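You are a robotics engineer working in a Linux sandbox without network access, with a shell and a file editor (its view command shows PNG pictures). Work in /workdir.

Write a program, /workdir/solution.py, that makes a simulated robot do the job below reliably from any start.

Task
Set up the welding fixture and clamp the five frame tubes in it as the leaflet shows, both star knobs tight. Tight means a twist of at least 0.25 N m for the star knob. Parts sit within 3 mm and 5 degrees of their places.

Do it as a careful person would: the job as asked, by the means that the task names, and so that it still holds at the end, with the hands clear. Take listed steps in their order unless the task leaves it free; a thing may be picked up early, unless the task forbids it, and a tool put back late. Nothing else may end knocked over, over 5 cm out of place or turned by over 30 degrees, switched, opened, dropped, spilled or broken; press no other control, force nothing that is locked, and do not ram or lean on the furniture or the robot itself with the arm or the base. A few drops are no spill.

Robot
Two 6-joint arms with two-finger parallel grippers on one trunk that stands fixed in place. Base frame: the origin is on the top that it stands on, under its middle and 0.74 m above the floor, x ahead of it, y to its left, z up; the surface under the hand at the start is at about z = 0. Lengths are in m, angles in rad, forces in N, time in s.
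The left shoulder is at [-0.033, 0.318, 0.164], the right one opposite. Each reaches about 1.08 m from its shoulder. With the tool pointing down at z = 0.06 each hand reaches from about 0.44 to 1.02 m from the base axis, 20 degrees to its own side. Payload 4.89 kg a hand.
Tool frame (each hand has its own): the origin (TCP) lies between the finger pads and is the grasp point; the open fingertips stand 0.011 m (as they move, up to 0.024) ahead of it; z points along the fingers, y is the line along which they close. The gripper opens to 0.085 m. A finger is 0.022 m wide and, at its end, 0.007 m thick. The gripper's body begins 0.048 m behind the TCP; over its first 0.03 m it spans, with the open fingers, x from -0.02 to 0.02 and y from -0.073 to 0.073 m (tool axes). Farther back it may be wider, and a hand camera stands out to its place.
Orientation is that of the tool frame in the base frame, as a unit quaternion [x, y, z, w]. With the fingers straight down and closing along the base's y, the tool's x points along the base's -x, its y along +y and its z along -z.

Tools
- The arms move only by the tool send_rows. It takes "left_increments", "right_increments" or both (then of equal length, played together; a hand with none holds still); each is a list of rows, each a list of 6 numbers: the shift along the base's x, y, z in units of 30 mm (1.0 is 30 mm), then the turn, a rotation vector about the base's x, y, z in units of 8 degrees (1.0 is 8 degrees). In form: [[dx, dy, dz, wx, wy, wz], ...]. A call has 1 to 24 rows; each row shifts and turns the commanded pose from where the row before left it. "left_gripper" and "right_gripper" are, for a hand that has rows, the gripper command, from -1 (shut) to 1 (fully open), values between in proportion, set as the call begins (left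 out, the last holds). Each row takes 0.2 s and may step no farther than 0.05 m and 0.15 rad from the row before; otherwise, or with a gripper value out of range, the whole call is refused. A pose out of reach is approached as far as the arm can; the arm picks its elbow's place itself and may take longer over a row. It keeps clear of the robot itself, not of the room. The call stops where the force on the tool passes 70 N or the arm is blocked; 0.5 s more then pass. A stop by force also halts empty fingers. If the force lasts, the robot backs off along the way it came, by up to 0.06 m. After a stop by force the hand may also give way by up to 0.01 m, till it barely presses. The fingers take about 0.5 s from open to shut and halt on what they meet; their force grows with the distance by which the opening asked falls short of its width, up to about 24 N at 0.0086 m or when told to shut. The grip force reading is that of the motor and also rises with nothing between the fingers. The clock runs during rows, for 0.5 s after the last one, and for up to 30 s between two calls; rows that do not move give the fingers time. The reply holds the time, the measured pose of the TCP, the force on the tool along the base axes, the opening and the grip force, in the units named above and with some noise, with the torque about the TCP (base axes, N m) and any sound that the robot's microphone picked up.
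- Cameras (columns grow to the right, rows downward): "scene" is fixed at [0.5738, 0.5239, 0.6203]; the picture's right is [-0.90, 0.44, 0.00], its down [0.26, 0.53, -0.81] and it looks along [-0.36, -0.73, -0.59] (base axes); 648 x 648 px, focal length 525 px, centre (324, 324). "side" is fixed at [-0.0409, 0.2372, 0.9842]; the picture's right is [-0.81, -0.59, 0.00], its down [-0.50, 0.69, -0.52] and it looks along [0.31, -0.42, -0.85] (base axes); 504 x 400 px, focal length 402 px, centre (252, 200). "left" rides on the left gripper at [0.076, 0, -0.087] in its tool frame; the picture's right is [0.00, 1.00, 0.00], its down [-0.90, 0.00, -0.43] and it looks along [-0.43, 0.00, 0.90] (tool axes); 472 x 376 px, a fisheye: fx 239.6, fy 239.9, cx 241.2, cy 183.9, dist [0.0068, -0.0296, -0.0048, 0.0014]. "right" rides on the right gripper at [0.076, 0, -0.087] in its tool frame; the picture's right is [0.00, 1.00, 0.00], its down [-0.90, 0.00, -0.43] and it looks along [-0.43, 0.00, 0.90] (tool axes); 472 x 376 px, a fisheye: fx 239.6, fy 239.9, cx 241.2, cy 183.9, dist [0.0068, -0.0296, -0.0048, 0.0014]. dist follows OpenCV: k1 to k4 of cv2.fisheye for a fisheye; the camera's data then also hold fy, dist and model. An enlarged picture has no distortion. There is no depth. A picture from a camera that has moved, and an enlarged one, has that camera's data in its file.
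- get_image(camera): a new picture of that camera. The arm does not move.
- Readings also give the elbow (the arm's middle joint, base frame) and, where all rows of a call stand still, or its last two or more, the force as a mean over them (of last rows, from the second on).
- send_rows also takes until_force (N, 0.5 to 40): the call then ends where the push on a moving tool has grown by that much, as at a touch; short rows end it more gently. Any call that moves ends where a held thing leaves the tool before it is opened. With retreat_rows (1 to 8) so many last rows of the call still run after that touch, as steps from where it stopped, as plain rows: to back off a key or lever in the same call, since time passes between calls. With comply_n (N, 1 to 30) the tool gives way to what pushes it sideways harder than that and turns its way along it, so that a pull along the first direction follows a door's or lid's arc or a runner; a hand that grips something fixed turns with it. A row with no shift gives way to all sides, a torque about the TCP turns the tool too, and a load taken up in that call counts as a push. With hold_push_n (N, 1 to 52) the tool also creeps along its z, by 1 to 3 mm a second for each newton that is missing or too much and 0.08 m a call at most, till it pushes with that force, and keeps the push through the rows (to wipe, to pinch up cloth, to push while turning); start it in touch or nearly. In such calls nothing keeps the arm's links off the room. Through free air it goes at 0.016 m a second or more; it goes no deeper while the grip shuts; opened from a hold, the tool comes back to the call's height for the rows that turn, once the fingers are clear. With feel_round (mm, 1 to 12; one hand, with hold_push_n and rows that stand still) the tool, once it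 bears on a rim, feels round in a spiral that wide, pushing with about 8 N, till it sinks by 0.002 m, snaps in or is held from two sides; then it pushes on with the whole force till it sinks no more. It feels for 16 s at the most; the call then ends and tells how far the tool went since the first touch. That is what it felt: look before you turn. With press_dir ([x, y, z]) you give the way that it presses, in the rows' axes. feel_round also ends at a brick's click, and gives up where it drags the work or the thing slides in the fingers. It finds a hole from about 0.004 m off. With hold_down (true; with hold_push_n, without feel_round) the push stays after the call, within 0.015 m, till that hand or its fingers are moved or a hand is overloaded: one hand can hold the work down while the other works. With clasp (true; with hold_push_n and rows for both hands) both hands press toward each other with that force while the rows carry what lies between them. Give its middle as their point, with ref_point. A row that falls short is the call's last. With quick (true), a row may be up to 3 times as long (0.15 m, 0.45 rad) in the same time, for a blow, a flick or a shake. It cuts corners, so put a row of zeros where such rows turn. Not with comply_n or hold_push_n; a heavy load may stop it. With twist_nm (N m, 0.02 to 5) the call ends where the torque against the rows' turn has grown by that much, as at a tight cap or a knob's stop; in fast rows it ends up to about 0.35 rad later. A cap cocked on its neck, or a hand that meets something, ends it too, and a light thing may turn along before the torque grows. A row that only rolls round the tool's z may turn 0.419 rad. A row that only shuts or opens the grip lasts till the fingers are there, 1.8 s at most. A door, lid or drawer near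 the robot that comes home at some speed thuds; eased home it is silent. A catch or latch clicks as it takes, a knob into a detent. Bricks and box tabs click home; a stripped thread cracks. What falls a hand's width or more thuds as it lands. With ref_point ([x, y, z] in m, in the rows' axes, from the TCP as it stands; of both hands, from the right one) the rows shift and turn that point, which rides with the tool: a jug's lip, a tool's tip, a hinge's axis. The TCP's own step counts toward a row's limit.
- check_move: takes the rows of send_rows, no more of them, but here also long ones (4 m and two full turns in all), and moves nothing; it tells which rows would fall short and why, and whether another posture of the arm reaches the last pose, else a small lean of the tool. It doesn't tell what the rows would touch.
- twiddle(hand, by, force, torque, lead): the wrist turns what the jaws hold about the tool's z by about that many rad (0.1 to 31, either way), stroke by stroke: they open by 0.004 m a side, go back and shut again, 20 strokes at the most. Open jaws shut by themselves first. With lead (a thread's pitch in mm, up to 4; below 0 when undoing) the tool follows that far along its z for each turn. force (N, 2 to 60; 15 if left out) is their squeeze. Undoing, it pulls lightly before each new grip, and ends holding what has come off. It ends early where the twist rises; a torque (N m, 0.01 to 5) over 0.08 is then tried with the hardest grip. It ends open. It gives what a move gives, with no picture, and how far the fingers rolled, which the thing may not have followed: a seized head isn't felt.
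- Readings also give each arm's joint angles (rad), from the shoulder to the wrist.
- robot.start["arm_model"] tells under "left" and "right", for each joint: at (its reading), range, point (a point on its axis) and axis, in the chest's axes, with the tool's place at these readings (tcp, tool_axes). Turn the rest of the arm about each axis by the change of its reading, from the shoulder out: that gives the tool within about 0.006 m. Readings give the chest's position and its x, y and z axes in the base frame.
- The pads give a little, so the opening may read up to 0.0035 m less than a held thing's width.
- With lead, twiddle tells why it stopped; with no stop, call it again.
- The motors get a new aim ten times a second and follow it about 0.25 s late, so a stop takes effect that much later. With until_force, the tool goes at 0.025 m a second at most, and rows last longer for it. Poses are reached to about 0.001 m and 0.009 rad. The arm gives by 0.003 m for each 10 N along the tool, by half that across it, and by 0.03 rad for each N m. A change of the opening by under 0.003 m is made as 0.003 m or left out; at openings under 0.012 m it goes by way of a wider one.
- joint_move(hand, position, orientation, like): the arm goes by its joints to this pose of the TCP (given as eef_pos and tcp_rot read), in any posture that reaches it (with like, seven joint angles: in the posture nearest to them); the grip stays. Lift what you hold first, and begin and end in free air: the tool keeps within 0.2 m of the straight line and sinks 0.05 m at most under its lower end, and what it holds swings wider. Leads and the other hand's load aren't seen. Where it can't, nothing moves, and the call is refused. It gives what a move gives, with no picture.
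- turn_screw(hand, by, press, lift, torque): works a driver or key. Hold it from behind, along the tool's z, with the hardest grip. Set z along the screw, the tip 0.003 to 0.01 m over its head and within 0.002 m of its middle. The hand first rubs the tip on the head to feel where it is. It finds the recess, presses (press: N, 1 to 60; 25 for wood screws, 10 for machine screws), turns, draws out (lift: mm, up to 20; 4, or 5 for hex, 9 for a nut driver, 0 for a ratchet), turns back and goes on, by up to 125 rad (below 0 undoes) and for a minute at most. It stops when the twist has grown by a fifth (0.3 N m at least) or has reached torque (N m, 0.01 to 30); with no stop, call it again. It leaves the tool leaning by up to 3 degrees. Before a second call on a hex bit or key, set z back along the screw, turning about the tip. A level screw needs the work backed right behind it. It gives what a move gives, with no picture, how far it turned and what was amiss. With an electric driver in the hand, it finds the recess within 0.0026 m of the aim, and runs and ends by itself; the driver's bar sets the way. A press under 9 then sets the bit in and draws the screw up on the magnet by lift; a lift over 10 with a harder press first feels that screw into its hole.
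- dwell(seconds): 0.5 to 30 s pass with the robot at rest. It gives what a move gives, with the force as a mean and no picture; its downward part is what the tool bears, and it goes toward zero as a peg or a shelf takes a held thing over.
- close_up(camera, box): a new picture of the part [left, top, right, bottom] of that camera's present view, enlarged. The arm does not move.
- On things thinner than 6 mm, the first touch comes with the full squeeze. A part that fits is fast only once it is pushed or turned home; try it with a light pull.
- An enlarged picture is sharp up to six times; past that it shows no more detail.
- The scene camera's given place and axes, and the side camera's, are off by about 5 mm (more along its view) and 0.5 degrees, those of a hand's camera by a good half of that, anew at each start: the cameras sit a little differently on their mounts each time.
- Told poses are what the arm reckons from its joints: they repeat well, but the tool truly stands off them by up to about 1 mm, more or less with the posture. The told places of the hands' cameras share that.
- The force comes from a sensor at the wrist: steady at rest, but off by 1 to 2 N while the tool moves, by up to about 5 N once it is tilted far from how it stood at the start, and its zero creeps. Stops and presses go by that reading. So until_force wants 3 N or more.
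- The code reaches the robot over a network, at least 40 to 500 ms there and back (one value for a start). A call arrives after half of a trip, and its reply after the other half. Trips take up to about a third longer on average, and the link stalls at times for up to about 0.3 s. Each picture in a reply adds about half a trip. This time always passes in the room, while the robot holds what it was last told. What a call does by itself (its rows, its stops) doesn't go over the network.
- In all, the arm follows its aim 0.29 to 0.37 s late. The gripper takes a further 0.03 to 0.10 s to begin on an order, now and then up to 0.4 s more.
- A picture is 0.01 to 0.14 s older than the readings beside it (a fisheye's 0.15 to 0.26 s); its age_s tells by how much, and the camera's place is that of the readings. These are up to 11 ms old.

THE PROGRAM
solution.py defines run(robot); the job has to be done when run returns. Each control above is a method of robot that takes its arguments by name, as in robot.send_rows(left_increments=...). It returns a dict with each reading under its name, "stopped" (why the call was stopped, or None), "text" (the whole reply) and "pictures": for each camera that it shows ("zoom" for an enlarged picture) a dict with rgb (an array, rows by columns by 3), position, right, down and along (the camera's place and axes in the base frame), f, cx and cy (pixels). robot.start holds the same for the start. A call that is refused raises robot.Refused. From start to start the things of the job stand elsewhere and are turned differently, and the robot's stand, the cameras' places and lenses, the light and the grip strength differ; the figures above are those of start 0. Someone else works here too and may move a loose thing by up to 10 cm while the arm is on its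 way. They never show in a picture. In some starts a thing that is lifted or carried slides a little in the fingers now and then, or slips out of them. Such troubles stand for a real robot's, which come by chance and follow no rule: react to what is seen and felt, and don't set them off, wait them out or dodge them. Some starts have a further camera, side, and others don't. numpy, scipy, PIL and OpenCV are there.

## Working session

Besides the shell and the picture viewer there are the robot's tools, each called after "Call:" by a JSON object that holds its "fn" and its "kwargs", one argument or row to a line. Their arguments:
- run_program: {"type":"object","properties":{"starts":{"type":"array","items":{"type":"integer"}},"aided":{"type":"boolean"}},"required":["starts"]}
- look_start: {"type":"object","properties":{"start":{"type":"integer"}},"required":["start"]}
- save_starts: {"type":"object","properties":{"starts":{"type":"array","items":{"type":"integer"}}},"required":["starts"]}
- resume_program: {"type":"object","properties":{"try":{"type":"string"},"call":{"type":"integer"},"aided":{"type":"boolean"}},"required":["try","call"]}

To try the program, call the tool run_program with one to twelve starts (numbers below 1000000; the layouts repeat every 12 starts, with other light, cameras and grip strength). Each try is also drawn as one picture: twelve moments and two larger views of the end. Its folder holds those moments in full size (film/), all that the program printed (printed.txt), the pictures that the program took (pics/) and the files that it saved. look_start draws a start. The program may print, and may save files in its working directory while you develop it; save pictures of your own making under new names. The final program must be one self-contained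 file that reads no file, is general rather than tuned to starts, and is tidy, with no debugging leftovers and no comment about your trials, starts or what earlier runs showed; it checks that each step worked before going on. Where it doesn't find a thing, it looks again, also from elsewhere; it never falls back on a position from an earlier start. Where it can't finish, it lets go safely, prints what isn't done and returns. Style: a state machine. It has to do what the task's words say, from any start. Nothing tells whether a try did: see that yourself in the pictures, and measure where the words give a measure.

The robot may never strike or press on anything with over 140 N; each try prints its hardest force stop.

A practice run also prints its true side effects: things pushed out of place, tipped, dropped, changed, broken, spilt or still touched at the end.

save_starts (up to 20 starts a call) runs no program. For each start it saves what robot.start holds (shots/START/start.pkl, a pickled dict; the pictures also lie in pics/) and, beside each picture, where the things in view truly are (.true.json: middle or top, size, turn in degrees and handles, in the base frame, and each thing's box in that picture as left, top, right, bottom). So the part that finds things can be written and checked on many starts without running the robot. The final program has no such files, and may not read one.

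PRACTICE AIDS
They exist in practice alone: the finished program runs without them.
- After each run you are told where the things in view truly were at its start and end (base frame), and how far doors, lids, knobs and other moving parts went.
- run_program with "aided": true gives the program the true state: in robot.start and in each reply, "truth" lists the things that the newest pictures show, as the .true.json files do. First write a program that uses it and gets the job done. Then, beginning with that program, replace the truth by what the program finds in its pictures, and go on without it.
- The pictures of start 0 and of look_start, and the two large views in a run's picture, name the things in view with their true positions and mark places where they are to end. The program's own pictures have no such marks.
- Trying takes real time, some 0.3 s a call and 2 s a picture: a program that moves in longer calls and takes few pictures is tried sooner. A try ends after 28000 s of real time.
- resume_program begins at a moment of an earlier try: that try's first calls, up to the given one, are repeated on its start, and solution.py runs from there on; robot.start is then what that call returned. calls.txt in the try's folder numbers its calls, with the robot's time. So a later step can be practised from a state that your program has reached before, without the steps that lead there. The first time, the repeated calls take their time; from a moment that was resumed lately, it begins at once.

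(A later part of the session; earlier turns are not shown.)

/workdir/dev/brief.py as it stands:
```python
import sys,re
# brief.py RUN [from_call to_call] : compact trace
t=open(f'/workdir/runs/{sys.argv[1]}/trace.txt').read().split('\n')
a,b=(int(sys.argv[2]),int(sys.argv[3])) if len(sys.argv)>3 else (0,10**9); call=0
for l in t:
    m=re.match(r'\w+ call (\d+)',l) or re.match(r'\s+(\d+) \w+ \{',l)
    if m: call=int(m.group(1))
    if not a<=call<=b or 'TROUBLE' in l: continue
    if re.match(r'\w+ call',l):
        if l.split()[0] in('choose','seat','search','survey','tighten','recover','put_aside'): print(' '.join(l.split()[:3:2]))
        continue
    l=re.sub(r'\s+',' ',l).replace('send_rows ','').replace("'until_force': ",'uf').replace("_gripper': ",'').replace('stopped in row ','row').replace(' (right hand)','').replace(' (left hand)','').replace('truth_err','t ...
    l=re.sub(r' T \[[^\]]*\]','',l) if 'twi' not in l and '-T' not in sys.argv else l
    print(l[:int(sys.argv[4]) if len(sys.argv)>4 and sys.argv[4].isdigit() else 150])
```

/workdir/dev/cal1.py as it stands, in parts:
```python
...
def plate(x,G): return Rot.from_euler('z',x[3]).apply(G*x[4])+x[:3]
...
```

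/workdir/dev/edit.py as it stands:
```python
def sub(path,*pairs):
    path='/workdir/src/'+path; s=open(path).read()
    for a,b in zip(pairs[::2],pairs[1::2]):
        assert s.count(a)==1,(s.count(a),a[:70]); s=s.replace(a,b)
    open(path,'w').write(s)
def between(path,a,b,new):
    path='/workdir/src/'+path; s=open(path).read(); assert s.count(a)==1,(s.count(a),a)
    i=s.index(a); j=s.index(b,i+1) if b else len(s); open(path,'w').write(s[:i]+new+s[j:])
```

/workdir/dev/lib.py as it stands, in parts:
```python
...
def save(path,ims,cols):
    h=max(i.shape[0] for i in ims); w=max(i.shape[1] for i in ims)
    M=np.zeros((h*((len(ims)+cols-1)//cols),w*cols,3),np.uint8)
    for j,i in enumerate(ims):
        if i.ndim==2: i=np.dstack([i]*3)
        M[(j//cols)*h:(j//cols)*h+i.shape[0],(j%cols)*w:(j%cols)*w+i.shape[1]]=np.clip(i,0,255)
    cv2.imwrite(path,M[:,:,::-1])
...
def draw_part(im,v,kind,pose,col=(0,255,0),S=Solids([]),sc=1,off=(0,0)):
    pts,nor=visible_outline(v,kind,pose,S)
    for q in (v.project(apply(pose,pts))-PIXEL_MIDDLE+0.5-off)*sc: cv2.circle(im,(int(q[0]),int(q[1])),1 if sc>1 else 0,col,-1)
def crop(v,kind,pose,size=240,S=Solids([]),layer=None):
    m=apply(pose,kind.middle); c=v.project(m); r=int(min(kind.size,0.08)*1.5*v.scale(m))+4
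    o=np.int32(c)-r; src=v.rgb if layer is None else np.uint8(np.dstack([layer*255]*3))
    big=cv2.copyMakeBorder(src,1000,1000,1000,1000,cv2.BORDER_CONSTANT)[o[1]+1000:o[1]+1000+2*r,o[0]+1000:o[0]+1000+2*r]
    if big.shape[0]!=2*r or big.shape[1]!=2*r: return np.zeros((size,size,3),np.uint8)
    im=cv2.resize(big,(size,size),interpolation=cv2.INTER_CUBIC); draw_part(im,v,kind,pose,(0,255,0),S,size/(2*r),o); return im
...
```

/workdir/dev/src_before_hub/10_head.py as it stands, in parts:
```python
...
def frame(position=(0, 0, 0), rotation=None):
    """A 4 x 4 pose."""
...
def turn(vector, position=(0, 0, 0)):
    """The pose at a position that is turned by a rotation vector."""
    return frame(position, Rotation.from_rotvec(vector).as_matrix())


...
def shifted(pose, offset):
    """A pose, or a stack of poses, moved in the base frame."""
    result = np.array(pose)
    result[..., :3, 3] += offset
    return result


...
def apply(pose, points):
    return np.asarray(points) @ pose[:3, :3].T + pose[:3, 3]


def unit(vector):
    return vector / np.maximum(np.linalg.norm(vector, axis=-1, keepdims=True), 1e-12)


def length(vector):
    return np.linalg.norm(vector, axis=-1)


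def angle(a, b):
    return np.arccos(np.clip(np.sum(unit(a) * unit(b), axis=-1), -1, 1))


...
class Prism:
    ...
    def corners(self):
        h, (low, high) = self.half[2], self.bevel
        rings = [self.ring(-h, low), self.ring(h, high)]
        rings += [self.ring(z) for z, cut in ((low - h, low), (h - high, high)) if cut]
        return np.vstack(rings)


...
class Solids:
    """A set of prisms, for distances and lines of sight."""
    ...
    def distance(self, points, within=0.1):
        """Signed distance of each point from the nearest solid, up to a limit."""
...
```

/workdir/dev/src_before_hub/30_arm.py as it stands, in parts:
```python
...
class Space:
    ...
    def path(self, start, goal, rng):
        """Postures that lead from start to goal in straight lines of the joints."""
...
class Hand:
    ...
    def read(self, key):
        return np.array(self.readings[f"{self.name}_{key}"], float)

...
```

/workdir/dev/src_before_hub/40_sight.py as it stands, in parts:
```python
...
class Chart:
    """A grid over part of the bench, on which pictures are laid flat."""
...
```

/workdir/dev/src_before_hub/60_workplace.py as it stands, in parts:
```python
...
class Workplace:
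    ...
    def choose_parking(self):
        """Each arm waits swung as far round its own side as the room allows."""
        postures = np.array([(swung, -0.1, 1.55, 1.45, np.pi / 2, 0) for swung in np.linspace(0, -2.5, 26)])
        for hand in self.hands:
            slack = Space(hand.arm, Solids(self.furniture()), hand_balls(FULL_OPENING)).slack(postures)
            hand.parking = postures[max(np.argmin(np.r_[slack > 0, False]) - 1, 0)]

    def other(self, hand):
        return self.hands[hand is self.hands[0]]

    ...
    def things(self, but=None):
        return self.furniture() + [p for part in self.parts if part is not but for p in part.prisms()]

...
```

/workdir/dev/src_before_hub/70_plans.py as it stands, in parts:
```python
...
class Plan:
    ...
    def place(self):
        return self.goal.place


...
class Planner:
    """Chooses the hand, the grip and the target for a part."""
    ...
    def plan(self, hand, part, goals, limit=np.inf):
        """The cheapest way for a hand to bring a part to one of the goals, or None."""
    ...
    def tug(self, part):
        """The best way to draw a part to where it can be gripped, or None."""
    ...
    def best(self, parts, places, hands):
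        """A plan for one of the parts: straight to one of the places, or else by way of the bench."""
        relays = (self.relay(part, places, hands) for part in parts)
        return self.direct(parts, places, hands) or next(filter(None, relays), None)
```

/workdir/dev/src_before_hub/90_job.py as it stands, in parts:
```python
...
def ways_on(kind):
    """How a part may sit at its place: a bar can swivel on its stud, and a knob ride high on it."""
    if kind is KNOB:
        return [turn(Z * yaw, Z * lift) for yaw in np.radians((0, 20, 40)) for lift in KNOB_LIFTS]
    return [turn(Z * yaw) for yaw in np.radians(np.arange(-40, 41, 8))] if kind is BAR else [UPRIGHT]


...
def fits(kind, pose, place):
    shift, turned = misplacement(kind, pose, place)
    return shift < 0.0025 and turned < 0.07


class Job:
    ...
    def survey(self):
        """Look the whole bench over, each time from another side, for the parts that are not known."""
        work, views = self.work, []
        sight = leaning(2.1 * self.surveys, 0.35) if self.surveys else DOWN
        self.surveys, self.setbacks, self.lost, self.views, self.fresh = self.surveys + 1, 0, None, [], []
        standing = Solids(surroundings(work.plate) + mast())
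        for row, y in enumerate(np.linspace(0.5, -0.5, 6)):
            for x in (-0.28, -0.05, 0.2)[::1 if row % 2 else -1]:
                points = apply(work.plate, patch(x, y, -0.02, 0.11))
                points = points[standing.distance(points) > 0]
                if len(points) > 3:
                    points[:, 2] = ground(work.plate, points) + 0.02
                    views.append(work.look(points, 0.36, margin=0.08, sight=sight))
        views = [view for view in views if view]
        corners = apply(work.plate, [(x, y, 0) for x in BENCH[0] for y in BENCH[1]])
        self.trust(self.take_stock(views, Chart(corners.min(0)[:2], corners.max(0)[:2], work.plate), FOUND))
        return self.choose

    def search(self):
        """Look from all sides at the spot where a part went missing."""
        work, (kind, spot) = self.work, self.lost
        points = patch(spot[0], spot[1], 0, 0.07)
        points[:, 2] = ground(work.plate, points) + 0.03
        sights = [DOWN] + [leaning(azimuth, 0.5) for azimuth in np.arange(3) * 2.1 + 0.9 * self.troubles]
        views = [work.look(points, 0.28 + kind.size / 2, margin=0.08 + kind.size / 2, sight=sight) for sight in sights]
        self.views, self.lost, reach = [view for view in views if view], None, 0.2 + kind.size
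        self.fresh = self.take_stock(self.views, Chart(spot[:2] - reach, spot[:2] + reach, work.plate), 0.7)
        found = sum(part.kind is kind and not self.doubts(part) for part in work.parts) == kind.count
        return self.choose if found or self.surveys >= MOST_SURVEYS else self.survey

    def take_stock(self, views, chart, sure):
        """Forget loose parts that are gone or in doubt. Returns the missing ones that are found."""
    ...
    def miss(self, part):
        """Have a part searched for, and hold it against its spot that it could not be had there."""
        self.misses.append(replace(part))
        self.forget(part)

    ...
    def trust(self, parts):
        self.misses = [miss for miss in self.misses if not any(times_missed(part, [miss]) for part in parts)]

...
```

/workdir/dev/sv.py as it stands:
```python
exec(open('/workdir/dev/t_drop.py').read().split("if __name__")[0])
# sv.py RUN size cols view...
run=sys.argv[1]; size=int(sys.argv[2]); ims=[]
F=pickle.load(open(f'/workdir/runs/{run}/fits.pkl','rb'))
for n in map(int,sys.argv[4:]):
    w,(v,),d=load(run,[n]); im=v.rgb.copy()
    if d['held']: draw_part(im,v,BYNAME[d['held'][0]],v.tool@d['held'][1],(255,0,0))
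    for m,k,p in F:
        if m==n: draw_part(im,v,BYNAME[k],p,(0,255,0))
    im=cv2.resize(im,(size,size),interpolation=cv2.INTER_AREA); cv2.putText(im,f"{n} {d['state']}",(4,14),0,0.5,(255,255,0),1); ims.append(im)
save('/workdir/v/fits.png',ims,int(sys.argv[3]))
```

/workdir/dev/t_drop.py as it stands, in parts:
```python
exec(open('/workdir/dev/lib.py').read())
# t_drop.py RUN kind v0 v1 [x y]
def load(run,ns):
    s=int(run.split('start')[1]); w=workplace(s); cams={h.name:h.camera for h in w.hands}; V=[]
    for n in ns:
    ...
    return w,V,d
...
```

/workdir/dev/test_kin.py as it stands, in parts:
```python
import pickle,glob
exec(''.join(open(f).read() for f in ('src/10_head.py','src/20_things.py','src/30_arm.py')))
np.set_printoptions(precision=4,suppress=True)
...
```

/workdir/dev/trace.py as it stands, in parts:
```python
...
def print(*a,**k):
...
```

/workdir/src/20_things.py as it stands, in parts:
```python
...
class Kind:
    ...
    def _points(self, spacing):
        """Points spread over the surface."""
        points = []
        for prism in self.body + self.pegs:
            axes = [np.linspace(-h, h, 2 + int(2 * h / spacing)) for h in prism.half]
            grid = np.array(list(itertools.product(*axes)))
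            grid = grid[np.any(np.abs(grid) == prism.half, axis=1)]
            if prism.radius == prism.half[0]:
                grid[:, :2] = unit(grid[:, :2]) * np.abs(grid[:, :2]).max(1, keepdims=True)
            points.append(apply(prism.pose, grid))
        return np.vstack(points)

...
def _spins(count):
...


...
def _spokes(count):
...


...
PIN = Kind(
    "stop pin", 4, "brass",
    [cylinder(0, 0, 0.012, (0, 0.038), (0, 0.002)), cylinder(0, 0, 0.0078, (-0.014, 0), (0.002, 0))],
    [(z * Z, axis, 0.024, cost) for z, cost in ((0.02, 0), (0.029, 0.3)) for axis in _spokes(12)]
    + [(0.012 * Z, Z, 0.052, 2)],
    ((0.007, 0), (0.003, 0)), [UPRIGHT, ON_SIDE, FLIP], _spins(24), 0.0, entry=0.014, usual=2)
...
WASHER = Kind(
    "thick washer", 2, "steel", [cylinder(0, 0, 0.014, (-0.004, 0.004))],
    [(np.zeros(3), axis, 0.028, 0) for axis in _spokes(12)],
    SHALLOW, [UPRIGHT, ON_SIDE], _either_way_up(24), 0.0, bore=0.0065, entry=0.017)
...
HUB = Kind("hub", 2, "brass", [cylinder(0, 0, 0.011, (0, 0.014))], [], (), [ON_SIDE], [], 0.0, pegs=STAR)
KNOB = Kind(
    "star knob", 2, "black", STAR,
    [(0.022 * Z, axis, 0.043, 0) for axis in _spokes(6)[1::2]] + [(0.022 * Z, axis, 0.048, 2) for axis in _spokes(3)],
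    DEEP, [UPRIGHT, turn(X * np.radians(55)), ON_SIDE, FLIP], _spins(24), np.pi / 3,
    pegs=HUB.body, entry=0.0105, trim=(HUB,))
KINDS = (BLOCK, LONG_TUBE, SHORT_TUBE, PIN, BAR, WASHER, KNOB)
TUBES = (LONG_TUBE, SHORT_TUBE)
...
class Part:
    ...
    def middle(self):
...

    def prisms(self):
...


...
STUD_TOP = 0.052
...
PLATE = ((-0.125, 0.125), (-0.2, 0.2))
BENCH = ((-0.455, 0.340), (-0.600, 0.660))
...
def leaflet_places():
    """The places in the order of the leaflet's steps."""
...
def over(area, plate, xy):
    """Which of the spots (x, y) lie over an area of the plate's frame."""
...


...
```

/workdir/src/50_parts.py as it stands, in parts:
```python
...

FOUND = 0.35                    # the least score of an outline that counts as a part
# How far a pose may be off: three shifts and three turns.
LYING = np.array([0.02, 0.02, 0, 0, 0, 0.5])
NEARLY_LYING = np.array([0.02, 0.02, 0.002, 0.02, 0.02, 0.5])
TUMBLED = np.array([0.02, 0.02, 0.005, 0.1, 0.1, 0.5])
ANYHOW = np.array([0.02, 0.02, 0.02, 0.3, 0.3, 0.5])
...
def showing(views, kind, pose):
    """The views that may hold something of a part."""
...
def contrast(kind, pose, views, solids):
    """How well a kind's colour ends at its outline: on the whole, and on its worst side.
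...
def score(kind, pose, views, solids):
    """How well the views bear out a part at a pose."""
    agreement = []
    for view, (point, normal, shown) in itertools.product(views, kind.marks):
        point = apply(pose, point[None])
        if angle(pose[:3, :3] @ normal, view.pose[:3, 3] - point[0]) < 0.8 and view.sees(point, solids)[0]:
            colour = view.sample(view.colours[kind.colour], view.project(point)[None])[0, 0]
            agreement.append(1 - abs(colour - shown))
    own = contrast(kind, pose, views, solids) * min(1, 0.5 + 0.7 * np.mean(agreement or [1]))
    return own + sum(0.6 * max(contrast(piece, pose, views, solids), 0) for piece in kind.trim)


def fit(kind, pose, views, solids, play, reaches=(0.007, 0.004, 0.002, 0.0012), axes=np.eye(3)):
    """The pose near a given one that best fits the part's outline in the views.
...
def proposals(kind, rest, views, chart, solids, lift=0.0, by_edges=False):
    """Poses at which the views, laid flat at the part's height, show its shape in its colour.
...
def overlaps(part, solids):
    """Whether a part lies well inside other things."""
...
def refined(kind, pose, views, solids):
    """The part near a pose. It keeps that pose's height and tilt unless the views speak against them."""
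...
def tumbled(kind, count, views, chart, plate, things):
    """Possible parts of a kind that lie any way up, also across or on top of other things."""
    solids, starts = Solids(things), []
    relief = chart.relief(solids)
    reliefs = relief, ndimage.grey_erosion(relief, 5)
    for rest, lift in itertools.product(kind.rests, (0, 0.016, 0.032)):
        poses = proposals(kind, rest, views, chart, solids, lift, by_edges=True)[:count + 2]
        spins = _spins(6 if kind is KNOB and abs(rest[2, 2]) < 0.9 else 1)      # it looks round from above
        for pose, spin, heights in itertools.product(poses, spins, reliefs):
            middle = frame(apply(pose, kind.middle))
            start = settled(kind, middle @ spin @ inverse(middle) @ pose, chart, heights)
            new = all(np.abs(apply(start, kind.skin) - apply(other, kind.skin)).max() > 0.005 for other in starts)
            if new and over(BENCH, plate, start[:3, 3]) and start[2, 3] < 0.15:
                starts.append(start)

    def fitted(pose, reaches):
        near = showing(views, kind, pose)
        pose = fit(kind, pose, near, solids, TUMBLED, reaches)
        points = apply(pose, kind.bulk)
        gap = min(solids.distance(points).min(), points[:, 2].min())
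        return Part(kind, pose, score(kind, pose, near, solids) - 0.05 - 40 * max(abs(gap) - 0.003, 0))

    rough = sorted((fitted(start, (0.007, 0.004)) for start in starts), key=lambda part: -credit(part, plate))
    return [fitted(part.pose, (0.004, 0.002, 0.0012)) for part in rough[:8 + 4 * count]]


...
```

View /workdir/v/fits.png

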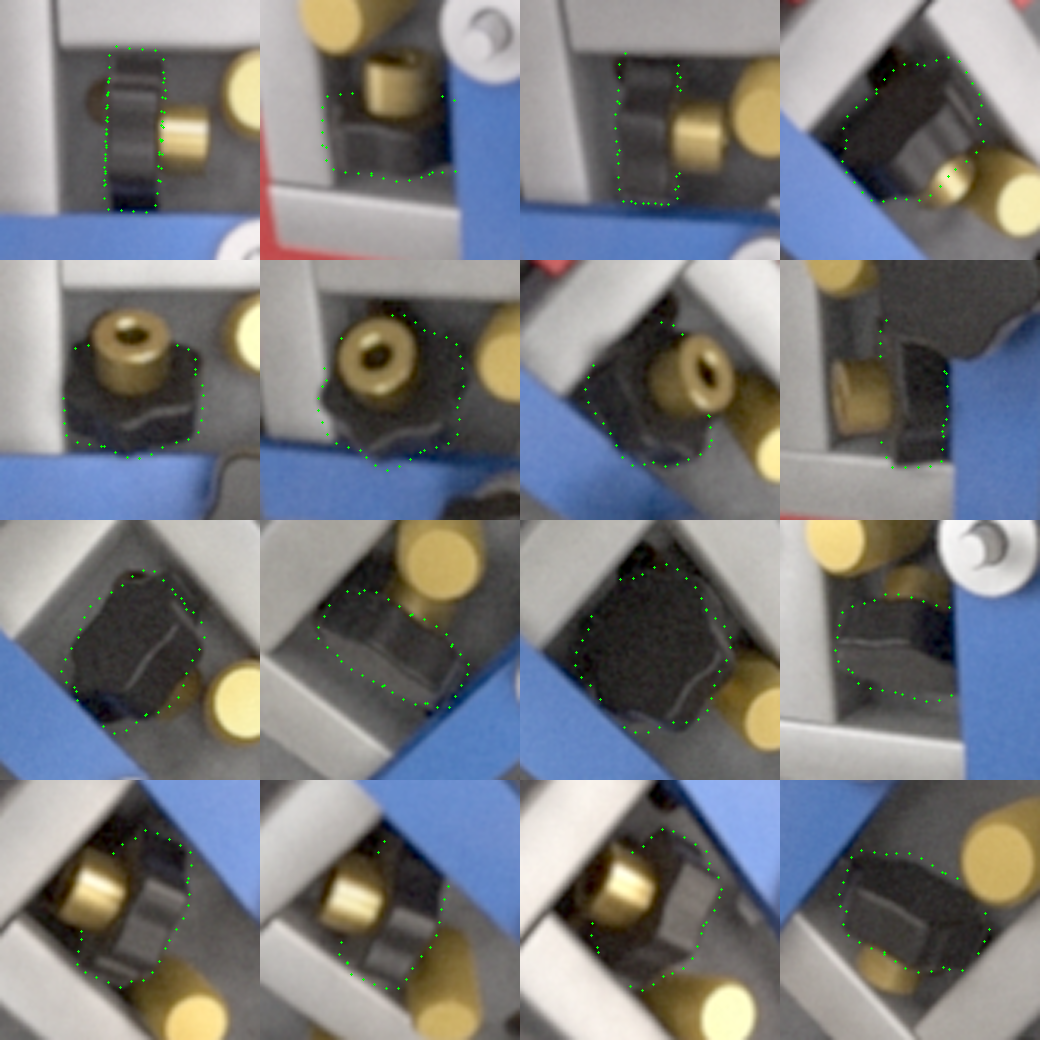

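```bash
cd /workdir && export OMP_NUM_THREADS=1 && python - <<'EOF'
import sys; sys.path.insert(0,'/workdir/dev')
from edit import *
sub('20_things.py',
'''            if prism.radius == prism.half[0]:
                grid[:, :2] = unit(grid[:, :2]) * np.abs(grid[:, :2]).max(1, keepdims=True)
''',
'''            core = np.subtract(prism.half[:2], prism.radius)
            beyond = grid[:, :2] - np.clip(grid[:, :2], -core, core)            # into the rounded edges
            grid[:, :2] += unit(beyond) * np.abs(beyond).max(1, keepdims=True) - beyond
''',
'''    [(0.022 * Z, axis, 0.043, 0) for axis in _spokes(6)[1::2]] + [(0.022 * Z, axis, 0.048, 2) for axis in _spokes(3)],
''',
'''    [(0.022 * Z, axis, 0.043, 0) for axis in _spokes(6)[1::2]] + [(0.022 * Z, axis, 0.048, 2) for axis in _spokes(3)]
    + [(0.015 * Z, Z, 0.03, 3)] + [(0.022 * Z + 0.019 * spin[:3, 0], Z, 0.016, 4) for spin in _spins(6)]
    + [(0.005 * Z, axis, 0.022, 3) for axis in _spokes(12)],
''')
sub('50_parts.py',
'''    own = contrast(kind, pose, views, solids) * min(1, 0.5 + 0.7 * np.mean(agreement or [1]))
    return own + sum(0.6 * max(contrast(piece, pose, views, solids), 0) for piece in kind.trim)
''',
'''    return contrast(kind, pose, views, solids) * min(1, 0.5 + 0.7 * np.mean(agreement or [1]))
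''')
between('50_parts.py','''    def fitted(pose, reaches):''',None,'''    return likeliest(kind, 8 + 4 * count, starts, views, plate, solids, TUMBLED)


def by_trim(kind, count, views, chart, plate, things):
    """Possible parts of a kind that point any way round a speck of their trim's colour."""
    solids, specks, starts = Solids(things), [], []
    for piece, lift in itertools.product(kind.trim, (0, 0.012, 0.024)):
        for pose in proposals(piece, piece.rests[0], views, chart, solids, lift)[:count + 1]:
            speck = apply(pose, piece.middle) + Z * lift
            if over(BENCH, plate, speck) and all(length(speck - other) > 0.015 for other in specks):
                specks.append(speck)
                starts += [shifted(spin @ turn(X * tilt) @ frame(-piece.middle), speck)
                           for tilt in np.linspace(0, np.pi, 7) for spin in _spins(1 + int(10 * np.sin(tilt)))]
    rough = likeliest(kind, 3 * count, starts, views, plate, solids, ANYHOW)
    starts = [part.pose @ turn(Z * kind.period * k / 3) for part in rough for k in range(3)]
    return likeliest(kind, 3 * count, starts, views, plate, solids, ANYHOW)


def likeliest(kind, count, starts, views, plate, solids, play):
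    """The best of the parts that can be fitted near some poses. They have to rest on something."""

    def fitted(pose, reaches):
        near = showing(views, kind, pose)
        pose = fit(kind, pose, near, solids, play, reaches)
        points = apply(pose, kind.bulk)
        gap = min(solids.distance(points).min(), points[:, 2].min())
        return Part(kind, pose, score(kind, pose, near, solids) - 0.05 - 40 * max(abs(gap) - 0.003, 0))

    rough = [fitted(start, (0.007, 0.004)) for start in starts]
    rough.sort(key=lambda part: -credit(part, views, plate, solids))
    return [fitted(part.pose, (0.004, 0.002, 0.0012)) for part in rough[:count]]


def credit(part, views, plate, solids):
    """A candidate's score: more if its trim shows, less where a shadow or what sits on a stud could pass for it."""
    kind, height = part.kind, part.middle[2] - plate[2, 3]
    trim = sum(max(contrast(piece, part.pose, showing(views, kind, part.pose), solids), 0) for piece in kind.trim)
    doubtful = kind is KNOB and height < STUD_TOP or kind is WASHER and height > 0.044
    return part.score + 0.5 * trim - 0.25 * (doubtful and over(PLATE, plate, part.middle))


def times_missed(part, misses):
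    """How often a loose part of this kind could not be had at this spot."""
    near = [miss for miss in misses if miss.kind is part.kind and length(miss.middle - part.middle) < 0.015]
    return 0 if part.place else len(near)


def find_parts(kind, count, views, chart, plate, things, guesses, misses, sure):
    """Up to so many parts of a kind, each with room of its own. The search goes on until all are sure."""
    solids = Solids(things)
    expected = [refined(kind, pose, showing(views, kind, pose), solids) for pose in guesses]
    credits = {part: credit(part, views, plate, solids) for part in expected}

    def rank(part):
        return credits[part] + (0.12 if part in expected else -0.1 * times_missed(part, misses))

    for search in (lying, by_trim, tumbled):
        found, parts = search(kind, count, views, chart, plate, things), []
        credits.update((part, credit(part, views, plate, solids)) for part in found)
        for part in sorted(credits, key=rank, reverse=True):
            taken = Solids(things + [p for other in parts for p in other.prisms()])
            if credits[part] > FOUND and len(parts) < count and not overlaps(part, taken):
                parts.append(part)
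        if len(parts) == count and all(min(rank(part), credits[part]) > sure for part in parts):
            break
    return parts


''')
sub('50_parts.py','''                starts.append(start)

    return likeliest''','''                starts.append(start)
    return likeliest''',
'''FOUND = 0.35                    # the least score of an outline that counts as a part
''','''FOUND = 0.35                    # the least score of an outline that counts as a part
SURE = 0.7                      # with this score there is no need to search on
''')
sub('90_job.py',
'''        self.trust(self.take_stock(views, Chart(corners.min(0)[:2], corners.max(0)[:2], work.plate), FOUND))
''',
'''        chart = Chart(corners.min(0)[:2], corners.max(0)[:2], work.plate)
        self.trust(self.take_stock(views, chart, SURE if self.surveys > 1 else FOUND))
''',
'''work.plate), 0.7)''','''work.plate), SURE)''')
EOF
./build.sh; python dev/lint.py; cat > dev/t_knob.py <<'EOF'
exec(open('/workdir/dev/t_drop.py').read().split("if __name__")[0])
# t_knob.py kind RUN:v0:v1 ... : search, then plan
kind=[k for k in KINDS if sys.argv[1] in k.name][0]; ims=[]
for a in sys.argv[2:]:
    run,n0,n1=a.split(':'); w,V,d=load(run,range(int(n0),int(n1)+1)); w.choose_parking()
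    for h in w.hands: h.plate=w.plate
    if d['lost']: spot=d['lost'][1][:2]; chart=Chart(spot-.2-kind.size,spot+.2+kind.size,w.plate)
    else:
        c=apply(w.plate,[(x,y,0) for x in BENCH[0] for y in BENCH[1]]); chart=Chart(c.min(0)[:2],c.max(0)[:2],w.plate)
    places=[p for p in leaflet_places() if p.kind is kind and not any(q.kind is kind and length(q.pose[:3,3]-apply(w.plate,p.pose[:3,3]))<.005 for q in w.parts)]
    n=kind.count-sum(p.kind is kind for p in w.parts); t=time.time()
    guesses=[w.plate@p.pose@y for p in places for y in ways_on(kind)]
    ps=find_parts(kind,n,V,chart,w.plate,w.things(),guesses,[],SURE); print(a,f'{time.time()-t:.0f}s',[(round(p.score,2),np.round(p.middle-w.plate[:3,3],3),np.round(p.pose[:3,2],2)) for p in ps])
    for p in ps[:1]:
        ims+=[crop(v,kind,p.pose,200,Solids(w.things())) for v in (showing(V,kind,p.pose)*4)[:4]]
        w.parts.append(p); t=time.time(); pl=Planner(w); plan=pl.best([p],places,w.hands)
        if plan: print(f'    {time.time()-t:.0f}s plan',plan.hand.name,'width',plan.width,'open',round(plan.pick.opening,3),f'cost {plan.cost:.1f} pick {plan.pick.cost:.1f} tilt {np.degrees(angle(plan.pick.pose[:3,2],-Z)):.0f}','->',plan.place.label if plan.place else np.round(plan.target[2,:3],2))
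        else: tg=pl.tug(p); print(f'    {time.time()-t:.0f}s no plan; tug',tg and tg.way)
if ims: save('/workdir/v/fits.png',ims,4)
EOF
(python dev/t_knob.py knob 027_start66:128:131 027_start67:133:136 017_start32:140:143 027_start66:118:121 027_start66:122:125 > /tmp/a.txt 2>&1 &); python dev/t_knob.py knob 027_start68:135:138 027_start73:248:251 027_start67:137:154 027_start68:139:156; sleep 20; cat /tmp/a.txt
```

```text
2528 solution.py
undefined set()
unused ['_']
long []
027_start68:135:138 35s []
027_start73:248:251 20s [(np.float64(0.64), array([ 0.034, -0.035,  0.02 ]), array([-0.98, -0.21,  0.05]))]
    5s plan right width 0.016 open 0.038 cost 22.4 pick 0.0 tilt 10 -> [0. 1. 0.]
027_start67:137:154 22s [(np.float64(0.67), array([ 0.044, -0.108,  0.022]), array([ 0.01,  0.8 , -0.6 ]))]
    12s plan right width 0.022 open 0.044 cost 27.5 pick 0.4 tilt 23 -> [0.71 0.71 0.  ]
027_start68:139:156 80s [(np.float64(0.66), array([0.037, 0.033, 0.029]), array([0.69, 0.13, 0.71]))]
    1s no plan; tug None
027_start66:128:131 44s [(0.62, array([ 0.041, -0.117,  0.022]), array([ 0.99, -0.05,  0.14]))]
    18s plan right width 0.016 open 0.03 cost 22.1 pick 0.6 tilt 9 -> [0.71 0.71 0.  ]
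027_start67:133:136 14s [(0.65, array([ 0.043, -0.108,  0.023]), array([ 0.01,  0.8 , -0.6 ]))]
    11s plan right width 0.022 open 0.036 cost 27.4 pick 0.4 tilt 23 -> [0.71 0.71 0.  ]
017_start32:140:143 17s [(0.53, array([ 0.01 , -0.295, -0.019]), array([-0.64, -0.53,  0.56]))]
    0s plan right width 0.048 open 0.07 cost 4.7 pick 0.0 tilt 56 -> step 9, star knob 2 of 2
027_start66:118:121 37s [(0.56, array([0.001, 0.074, 0.07 ]), array([0., 0., 1.]))]
    0s plan right width 0.043 open 0.065 cost 0.5 pick 0.0 tilt 0 -> step 9, star knob 2 of 2
027_start66:122:125 37s [(0.5, array([0.001, 0.074, 0.065]), array([0., 0., 1.]))]
    0s plan right width 0.043 open 0.065 cost 0.5 pick 0.0 tilt 0 -> step 9, star knob 2 of 2
```

```bash
cd /workdir && python dev/brief.py 027_start65 954 1024 190 | grep -vE "gripper|^(search|recover|choose)" | head -24; echo; grep -B3 -A1 "met something" runs/027_start69/trace.txt | grep -E "TOUCH|met some|approach v" | cut -c1-150 | head -14; grep -n -E "corner block" runs/027_start69/trace.txt | tail -5 | cut -c1-160; grep -E ">>" runs/027_start69/trace.txt | head -22 | cut -c1-120
```

```text
 >> TUG thick washer [0.3824 -0.2375 .044] [-.0106 -.0106 -0.]
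 955 {left-0.86} [0.4087 -0.1524 0.2498] F [2.7 2.3 -0.3] w .0067 
 957 {uf4} [0.3808 -0.2444 .0787] F [2.3 2.1 -0.2] w .0067 
 958 {uf3} [0.3809 -0.2446 .0736] F [2.1 2. 0.3] w .0067 row10: TOUCH
 959 {hold_push_n: 6, press_dir: [0, 0, -1]} [0.3809 -0.2446 .0735] F [1.2 3.1 6.1] w .0067 
 960 {uf15, hold_push_n: 6, press_dir: [0, 0, -1]} [0.3708 -0.254 .0734] F [4.6 3.4 6.2] w .0067 
 961 {uf15} [0.3701 -0.2548 0.1064] F [2.2 2.3 -1.] w .0067 
 962 {uf25} [0.3701 -0.2548 0.1365] F [2. 2. -1.] w .0067 
 963 {left1.0} [0.3702 -0.2549 0.1364] F [2.2 1.7 -0.8] w .0851 
 stock v173-176 1s gone []
 found thick washer 0.70 [0.373 -0.247 .044] up [0. 0. 1.] te [-0.3 0.9 0.] tilt 0 
 plan right thick washer [0.373 -0.247 .044] -> step 8, thick washer 2 of 2 cost 2.8 tilt 0/0
 979 {right-.01} [-0.2173 -0.7948 0.3918] F [-0.5 0.9 -0.8] w .042 
 approach v177 thick washer score 0.78/0.70 at [0.373 -0.249 .044] te [0.4 -1.2 0.] tilt 0
 985 {uf6} [0.3752 -0.2548 0.1002] F [-0.6 0.8 0.] w .0417 row2: TOUCH
 >> grasp: the fingers met something 34 mm above the thick washer
 987 {uf25} [0.3745 -0.2549 0.1499] F [-0.3 1.1 -1.] w .042 
 989 {right1.0} [0.3745 -0.2548 0.1497] F [-0.7 1.2 -1.1] w .0851 
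 stock v178-181 5s gone []
 found thick washer 0.65 [0.373 -0.249 .044] up [0. 0. 1.] te [0.3 -1.1 0.] tilt 0 
 plan right thick washer [0.373 -0.249 .044] -> step 8, thick washer 2 of 2 cost 2.9 tilt 0/0
 1002 {right-0.15} [0.2952 -0.2423 0.2545] F [-0.9 0.7 0.5] w .0364 
 approach v182 thick washer score 0.67/0.65 at [0.373 -0.249 .044] te [0.3 -1.1 0.] tilt 0
 1008 {uf6} [0.3733 -0.2488 .0994] F [-0.2 1. -0.4] w .0364 row2: TOUCH

   approach v169 thick washer score 0.79/0.67 at [ 0.369 -0.646  0.044] truth_err [0.6 0.5 0. ] tilt 0
      885 send_rows {'until_force': 6} [ 0.3702 -0.6534  0.098 ] F [ 0.6 -0.2 -0.1] T [0.01 0.12 0.03] w 0.0356 stopped in row 2 (right hand): TOUCH
   >> grasp: the fingers met something 30 mm above the thick washer
   approach v259 thick washer score 0.67/0.60 at [ 0.382 -0.642  0.044] truth_err [0.3 0.3 0. ] tilt 0
      1237 send_rows {'until_force': 6} [ 0.3829 -0.642   0.099 ] F [-0.5 -0.4  1.1] T [ 0.11 -0.03  0.01] w 0.0504 stopped in row 2 (right hand): TOU
   >> grasp: the fingers met something 34 mm above the thick washer
   approach v280 thick washer score 0.74/0.60 at [ 0.376 -0.656  0.044] truth_err [ 1.1 -0.4  0. ] tilt 0
      1331 send_rows {'until_force': 6} [ 0.3764 -0.6504  0.101 ] F [-0.2 -0.5  0.6] T [ 0.01 -0.06  0.01] w 0.0364 stopped in row 2 (right hand): TOU
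   >> grasp: the fingers met something 34 mm above the thick washer
   approach v285 thick washer score 0.87/0.62 at [ 0.376 -0.656  0.044] truth_err [0.9 0.2 0. ] tilt 0
      1355 send_rows {'until_force': 6} [ 0.3726 -0.6496  0.0978] F [-0.5 -0.9  0.6] T [ 0.15 -0.03  0.03] w 0.036 stopped in row 2 (right hand): TOUC
   >> grasp: the fingers met something 30 mm above the thick washer
   approach v309 thick washer score 0.81/0.67 at [ 0.376 -0.656  0.044] truth_err [ 1.3 -0.5  0. ] tilt 0
      1435 send_rows {'until_force': 6} [ 0.376  -0.6507  0.1009] F [-0.1 -1.4  0.9] T [ 0.18 -0.05  0.  ] w 0.0364 stopped in row 2 (right hand): TOU
206:   >> inspect: the corner block does not show as it did
211:   found corner block 0.73 [ 0.506 -0.85   0.037] up [ 1. -0. -0.] truth_err [ 10.3 -10.5  -0.3] tilt 90 
213:   plan right corner block [ 0.506 -0.85   0.037] -> step 2, corner block 3 of 4 cost 7.1 tilt 45/45
216:   approach v85 corner block score 0.39/0.73 at [ 0.506 -0.85   0.037] truth_err [ 10.4 -10.5  -0.4] tilt 90
236:   verify v87 corner block score 0.42/0.00 at [ 0.332 -0.69   0.05 ] truth_err [  0.1   0.4 -14.5] tilt 180
   >> DROP corner block [ 0.3374 -0.7075  0.1298]
   >> carry: dropped
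   >> inspect: the corner block does not show as it did
   >> DROP corner block [ 0.3321 -0.6941  0.1609]
   >> carry: dropped
   >> inspect: the corner block does not show as it did
   >> TUG stop pin [ 0.1783 -0.4671  0.026 ] [ 0.0693 -0.0287 -0.    ]
   >> verify: the short tube does not show in its place
   >> DROP short tube [ 0.4047 -0.5415  0.1021]
   >> carry: dropped
   >> TUG thick washer [ 0.1673 -0.112   0.004 ] [0.0106 0.0106 0.    ]
   >> DROP thick washer [ 0.4047 -0.6573  0.1152]
   >> carry: dropped
   >> TUG thick washer [ 0.3827 -0.6525  0.044 ] [-0.0139  0.0057  0.    ]
   >> grasp: the fingers met something 30 mm above the thick washer
   >> TUG thick washer [ 0.3687 -0.6469  0.044 ] [ 0.0106 -0.0106 -0.    ]
   >> TUG thick washer [ 0.3729 -0.6513  0.044 ] None
   >> choose: no hand can get hold of the thick washer
   >> TUG thick washer [ 0.3728 -0.6513  0.044 ] [0.0106 0.0106 0.    ]
   >> TUG thick washer [ 0.382  -0.6415  0.044 ] [-0.0106 -0.0106 -0.    ]
   >> TUG thick washer [ 0.3722 -0.6511  0.044 ] None
   >> choose: no hand can get hold of the thick washer
```

```bash
cd /workdir && export OMP_NUM_THREADS=1
python - <<'EOF'
import re,glob,collections,numpy as np
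D=collections.defaultdict(list)
for f in glob.glob('/workdir/runs/0[12][0-9]_start*/trace.txt'):
    if f.split('/')[3][:3] not in('019','020','027'): continue
    for l in open(f):
        m=re.match(r'\s+(verify|approach) v(\d+) (\w+ \w+) score (-?[\d.]+)/',l)
        if m: D[m[1],m[3]].append((float(m[4]),f.split('/')[3][-2:]+':'+m[2]))
for k,v in sorted(D.items()):
    if k[0]=='verify': v.sort(); print(k,len(v),v[:6],np.median([a for a,b in v]))
EOF
sed -n 207,216p runs/027_start69/trace.txt | cut -c1-150; python dev/brief.py 027_start73 414 506 170 | grep -E "found|plan|approach v|>>|TOUCH" | head -20; python dev/sv.py 027_start69 250 5 81 82 83 84 85; cp v/fits.png v/a.png
```

```text
('verify', 'clamp bar') 66 [(0.94, '44:90'), (0.95, '48:100'), (0.96, '54:158'), (0.97, '38:99'), (0.97, '40:94'), (0.97, '42:93')] 0.98
('verify', 'corner block') 142 [(0.42, '69:87'), (0.86, '54:56'), (0.97, '38:33'), (0.97, '40:44'), (0.97, '44:44'), (0.98, '36:40')] 1.0
('verify', 'long tube') 71 [(0.56, '37:81'), (0.56, '55:61'), (0.57, '38:53'), (0.57, '43:52'), (0.57, '45:48'), (0.57, '54:96')] 0.67
('verify', 'short tube') 103 [(0.36, '38:65'), (0.43, '57:70'), (0.53, '74:66'), (0.55, '47:70'), (0.56, '45:63'), (0.56, '49:75')] 0.67
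('verify', 'stop pin') 134 [(0.51, '54:139'), (0.55, '42:78'), (0.56, '55:116'), (0.83, '55:128'), (0.83, '69:126'), (0.87, '44:79')] 0.99
('verify', 'thick washer') 60 [(0.63, '47:102'), (0.64, '38:107'), (0.64, '74:121'), (0.65, '43:105'), (0.65, '57:119'), (0.66, '38:111')] 0.74
   TROUBLE
recover call 360 clock 736.2
search call 362 clock 738.6
   stock v81-84 14s gone []
   found corner block 0.73 [ 0.506 -0.85   0.037] up [ 1. -0. -0.] truth_err [ 10.3 -10.5  -0.3] tilt 90 
choose call 374 clock 760.1
   plan right corner block [ 0.506 -0.85   0.037] -> step 2, corner block 3 of 4 cost 7.1 tilt 45/45
approach call 374 clock 760.1
      375 send_rows {'right_gripper': 0.08} [ 0.4995 -0.8967  0.2435] F [-1.4 -0.9 -0.5] T [ 0.12 -0.15 -0.04] w 0.0464 
   approach v85 corner block score 0.39/0.73 at [ 0.506 -0.85   0.037] truth_err [ 10.4 -10.5  -0.4] tilt 90
 >> TUG stop pin [0.1195 -.0853 .026] [.0057 .0139 0.]
 420 {uf3} [0.1216 -.0787 .0762] F [-0.5 -1.2 -0.3] w .0064 row7: TOUCH
 found stop pin 0.90 [0.244 -0.11 .012] up [0. 1. 0.] te [0.1 -0.6 0.] tilt 90 
 found thick washer 0.69 [0.132 .003 .004] up [0. 0. 1.] 
 >> TUG stop pin [0.2441 -0.1096 .012] [-.0212 .0212 0.]
 442 {uf3} [0.2494 -0.1134 .0475] F [-0.7 -1.1 0.] w .006 row8: TOUCH
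 found stop pin 0.92 [0.234 -.096 .012] up [0. 1. 0.] te [0. -0.7 0.] tilt 90 
 plan right stop pin [0.234 -.096 .012] -> [0.22 0.32 -.03] cost 9.3 tilt 45/45
 approach v88 stop pin score 0.97/0.92 at [0.234 -.095 .012] te [-0.1 -0. 0.] tilt 90
 467 {uf5} [0.2436 -.0751 .0337] F [-1.2 -0.9 1.1] w .032 row9: TOUCH
 >> grasp: the fingers met something 7 mm above the stop pin
 found stop pin 0.90 [0.234 -.095 .012] up [0. 1. 0.] te [-0. -0.2 0.] tilt 90 
 plan right stop pin [0.234 -.095 .012] -> [-0.23 -0.31 -.03] cost 10.6 tilt 30/60
 approach v93 stop pin score 0.94/0.90 at [0.234 -.095 .012] te [-0.1 0.1 0.] tilt 90
 490 {uf5} [0.2417 -.0786 .0359] F [-0.8 -0.9 1.1] w .038 row10: TOUCH
 >> grasp: the fingers met something 6 mm above the stop pin
 found stop pin 0.93 [0.234 -.095 .012] up [0. 1. 0.] te [-0.1 -0.2 0.] tilt 90 
 >> TUG stop pin [0.2339 -.0952 .012] [-.0106 .0106 0.]
 plan right stop pin [0.234 -.095 .012] -> [0.23 0.4 -.03] cost 11.1 tilt 0/0
```

View /workdir/v/a.png

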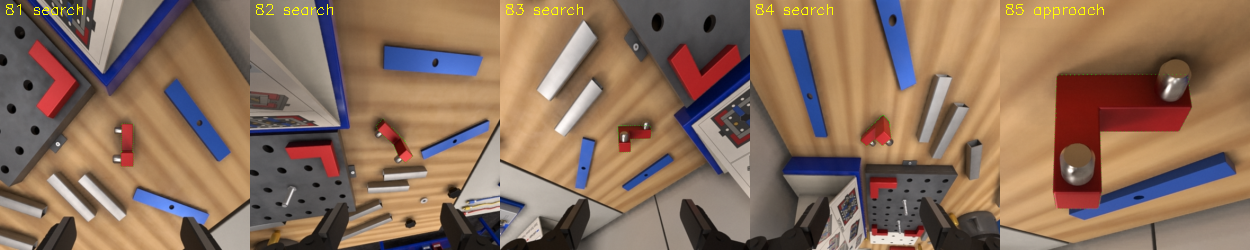

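```bash
cd /workdir && export OMP_NUM_THREADS=1 && python - <<'EOF'
exec(open('/workdir/dev/t_drop.py').read().split("if __name__")[0])
ims=[]
for n in (84,85,88):
    w,(v,),d=load('027_start73',[n]); im=v.rgb.copy()
    for p in w.parts:
        if p.place is None: draw_part(im,v,p.kind,p.pose,(0,255,0))
    ims.append(cv2.resize(im,(400,400),interpolation=cv2.INTER_AREA))
save('/workdir/v/a.png',ims,3)
print([(p.kind.name,np.round(p.middle,3)) for p in w.parts if p.kind in(WASHER,KNOB,PIN) and p.place is None])
EOF
grep -E "known|gone \['|found thick" runs/027_start73/trace.txt | cut -c1-330 | head
```

```text
[('stop pin', array([0.515, 0.025, 0.012])), ('stop pin', array([0.448, 0.093, 0.012])), ('thick washer', array([ 0.226, -0.853,  0.004])), ('star knob', array([ 0.377, -0.73 ,  0.02 ])), ('star knob', array([ 0.305, -0.987,  0.019])), ('thick washer', array([0.132, 0.003, 0.004])), ('stop pin', array([ 0.234, -0.096,  0.012]))]
   known [('lock', 0.86), ('lock', 0.76), ('lock', 0.74), ('lock', 0.69), ('tube', 0.74), ('tube', 0.69), ('tube', 0.75), ('tube', 0.74), ('tube', 0.62), (' pin', 0.89), (' pin', 0.88), (' pin', 0.84), (' pin', 0.76), (' bar', 0.69), (' bar', 0.65), ('sher', 0.66), ('sher', 0.63), ('knob', 0.43), ('knob', np.float32(0.41))]
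   stock v80-83 5s gone ['thick washer']
   found thick washer 0.69 [0.132 0.003 0.004] up [0. 0. 1.]  
   known [('tube', 0.62), (' pin', 0.84), (' pin', 0.76), (' bar', 0.69), (' bar', 0.65), ('sher', 0.66), ('knob', 0.43), ('knob', np.float32(0.41)), ('sher', 0.69), (' pin', 0.91)]
   stock v172-189 8s gone ['stop pin']
   known [('tube', 0.62), (' bar', 0.69), (' bar', 0.65), ('sher', 0.66), ('knob', 0.43), ('knob', np.float32(0.41)), ('sher', 0.69), (' pin', 0.83)]
   found thick washer 0.76 [ 0.368 -0.689  0.004] up [0. 0. 1.] truth_err [-0.7 -0.5  0. ] tilt 0 
   found thick washer 0.76 [ 0.328 -0.134  0.021] up [ 0. -0.  1.]  
   known [('knob', 0.43)]
   known [('knob', 0.64)]
```

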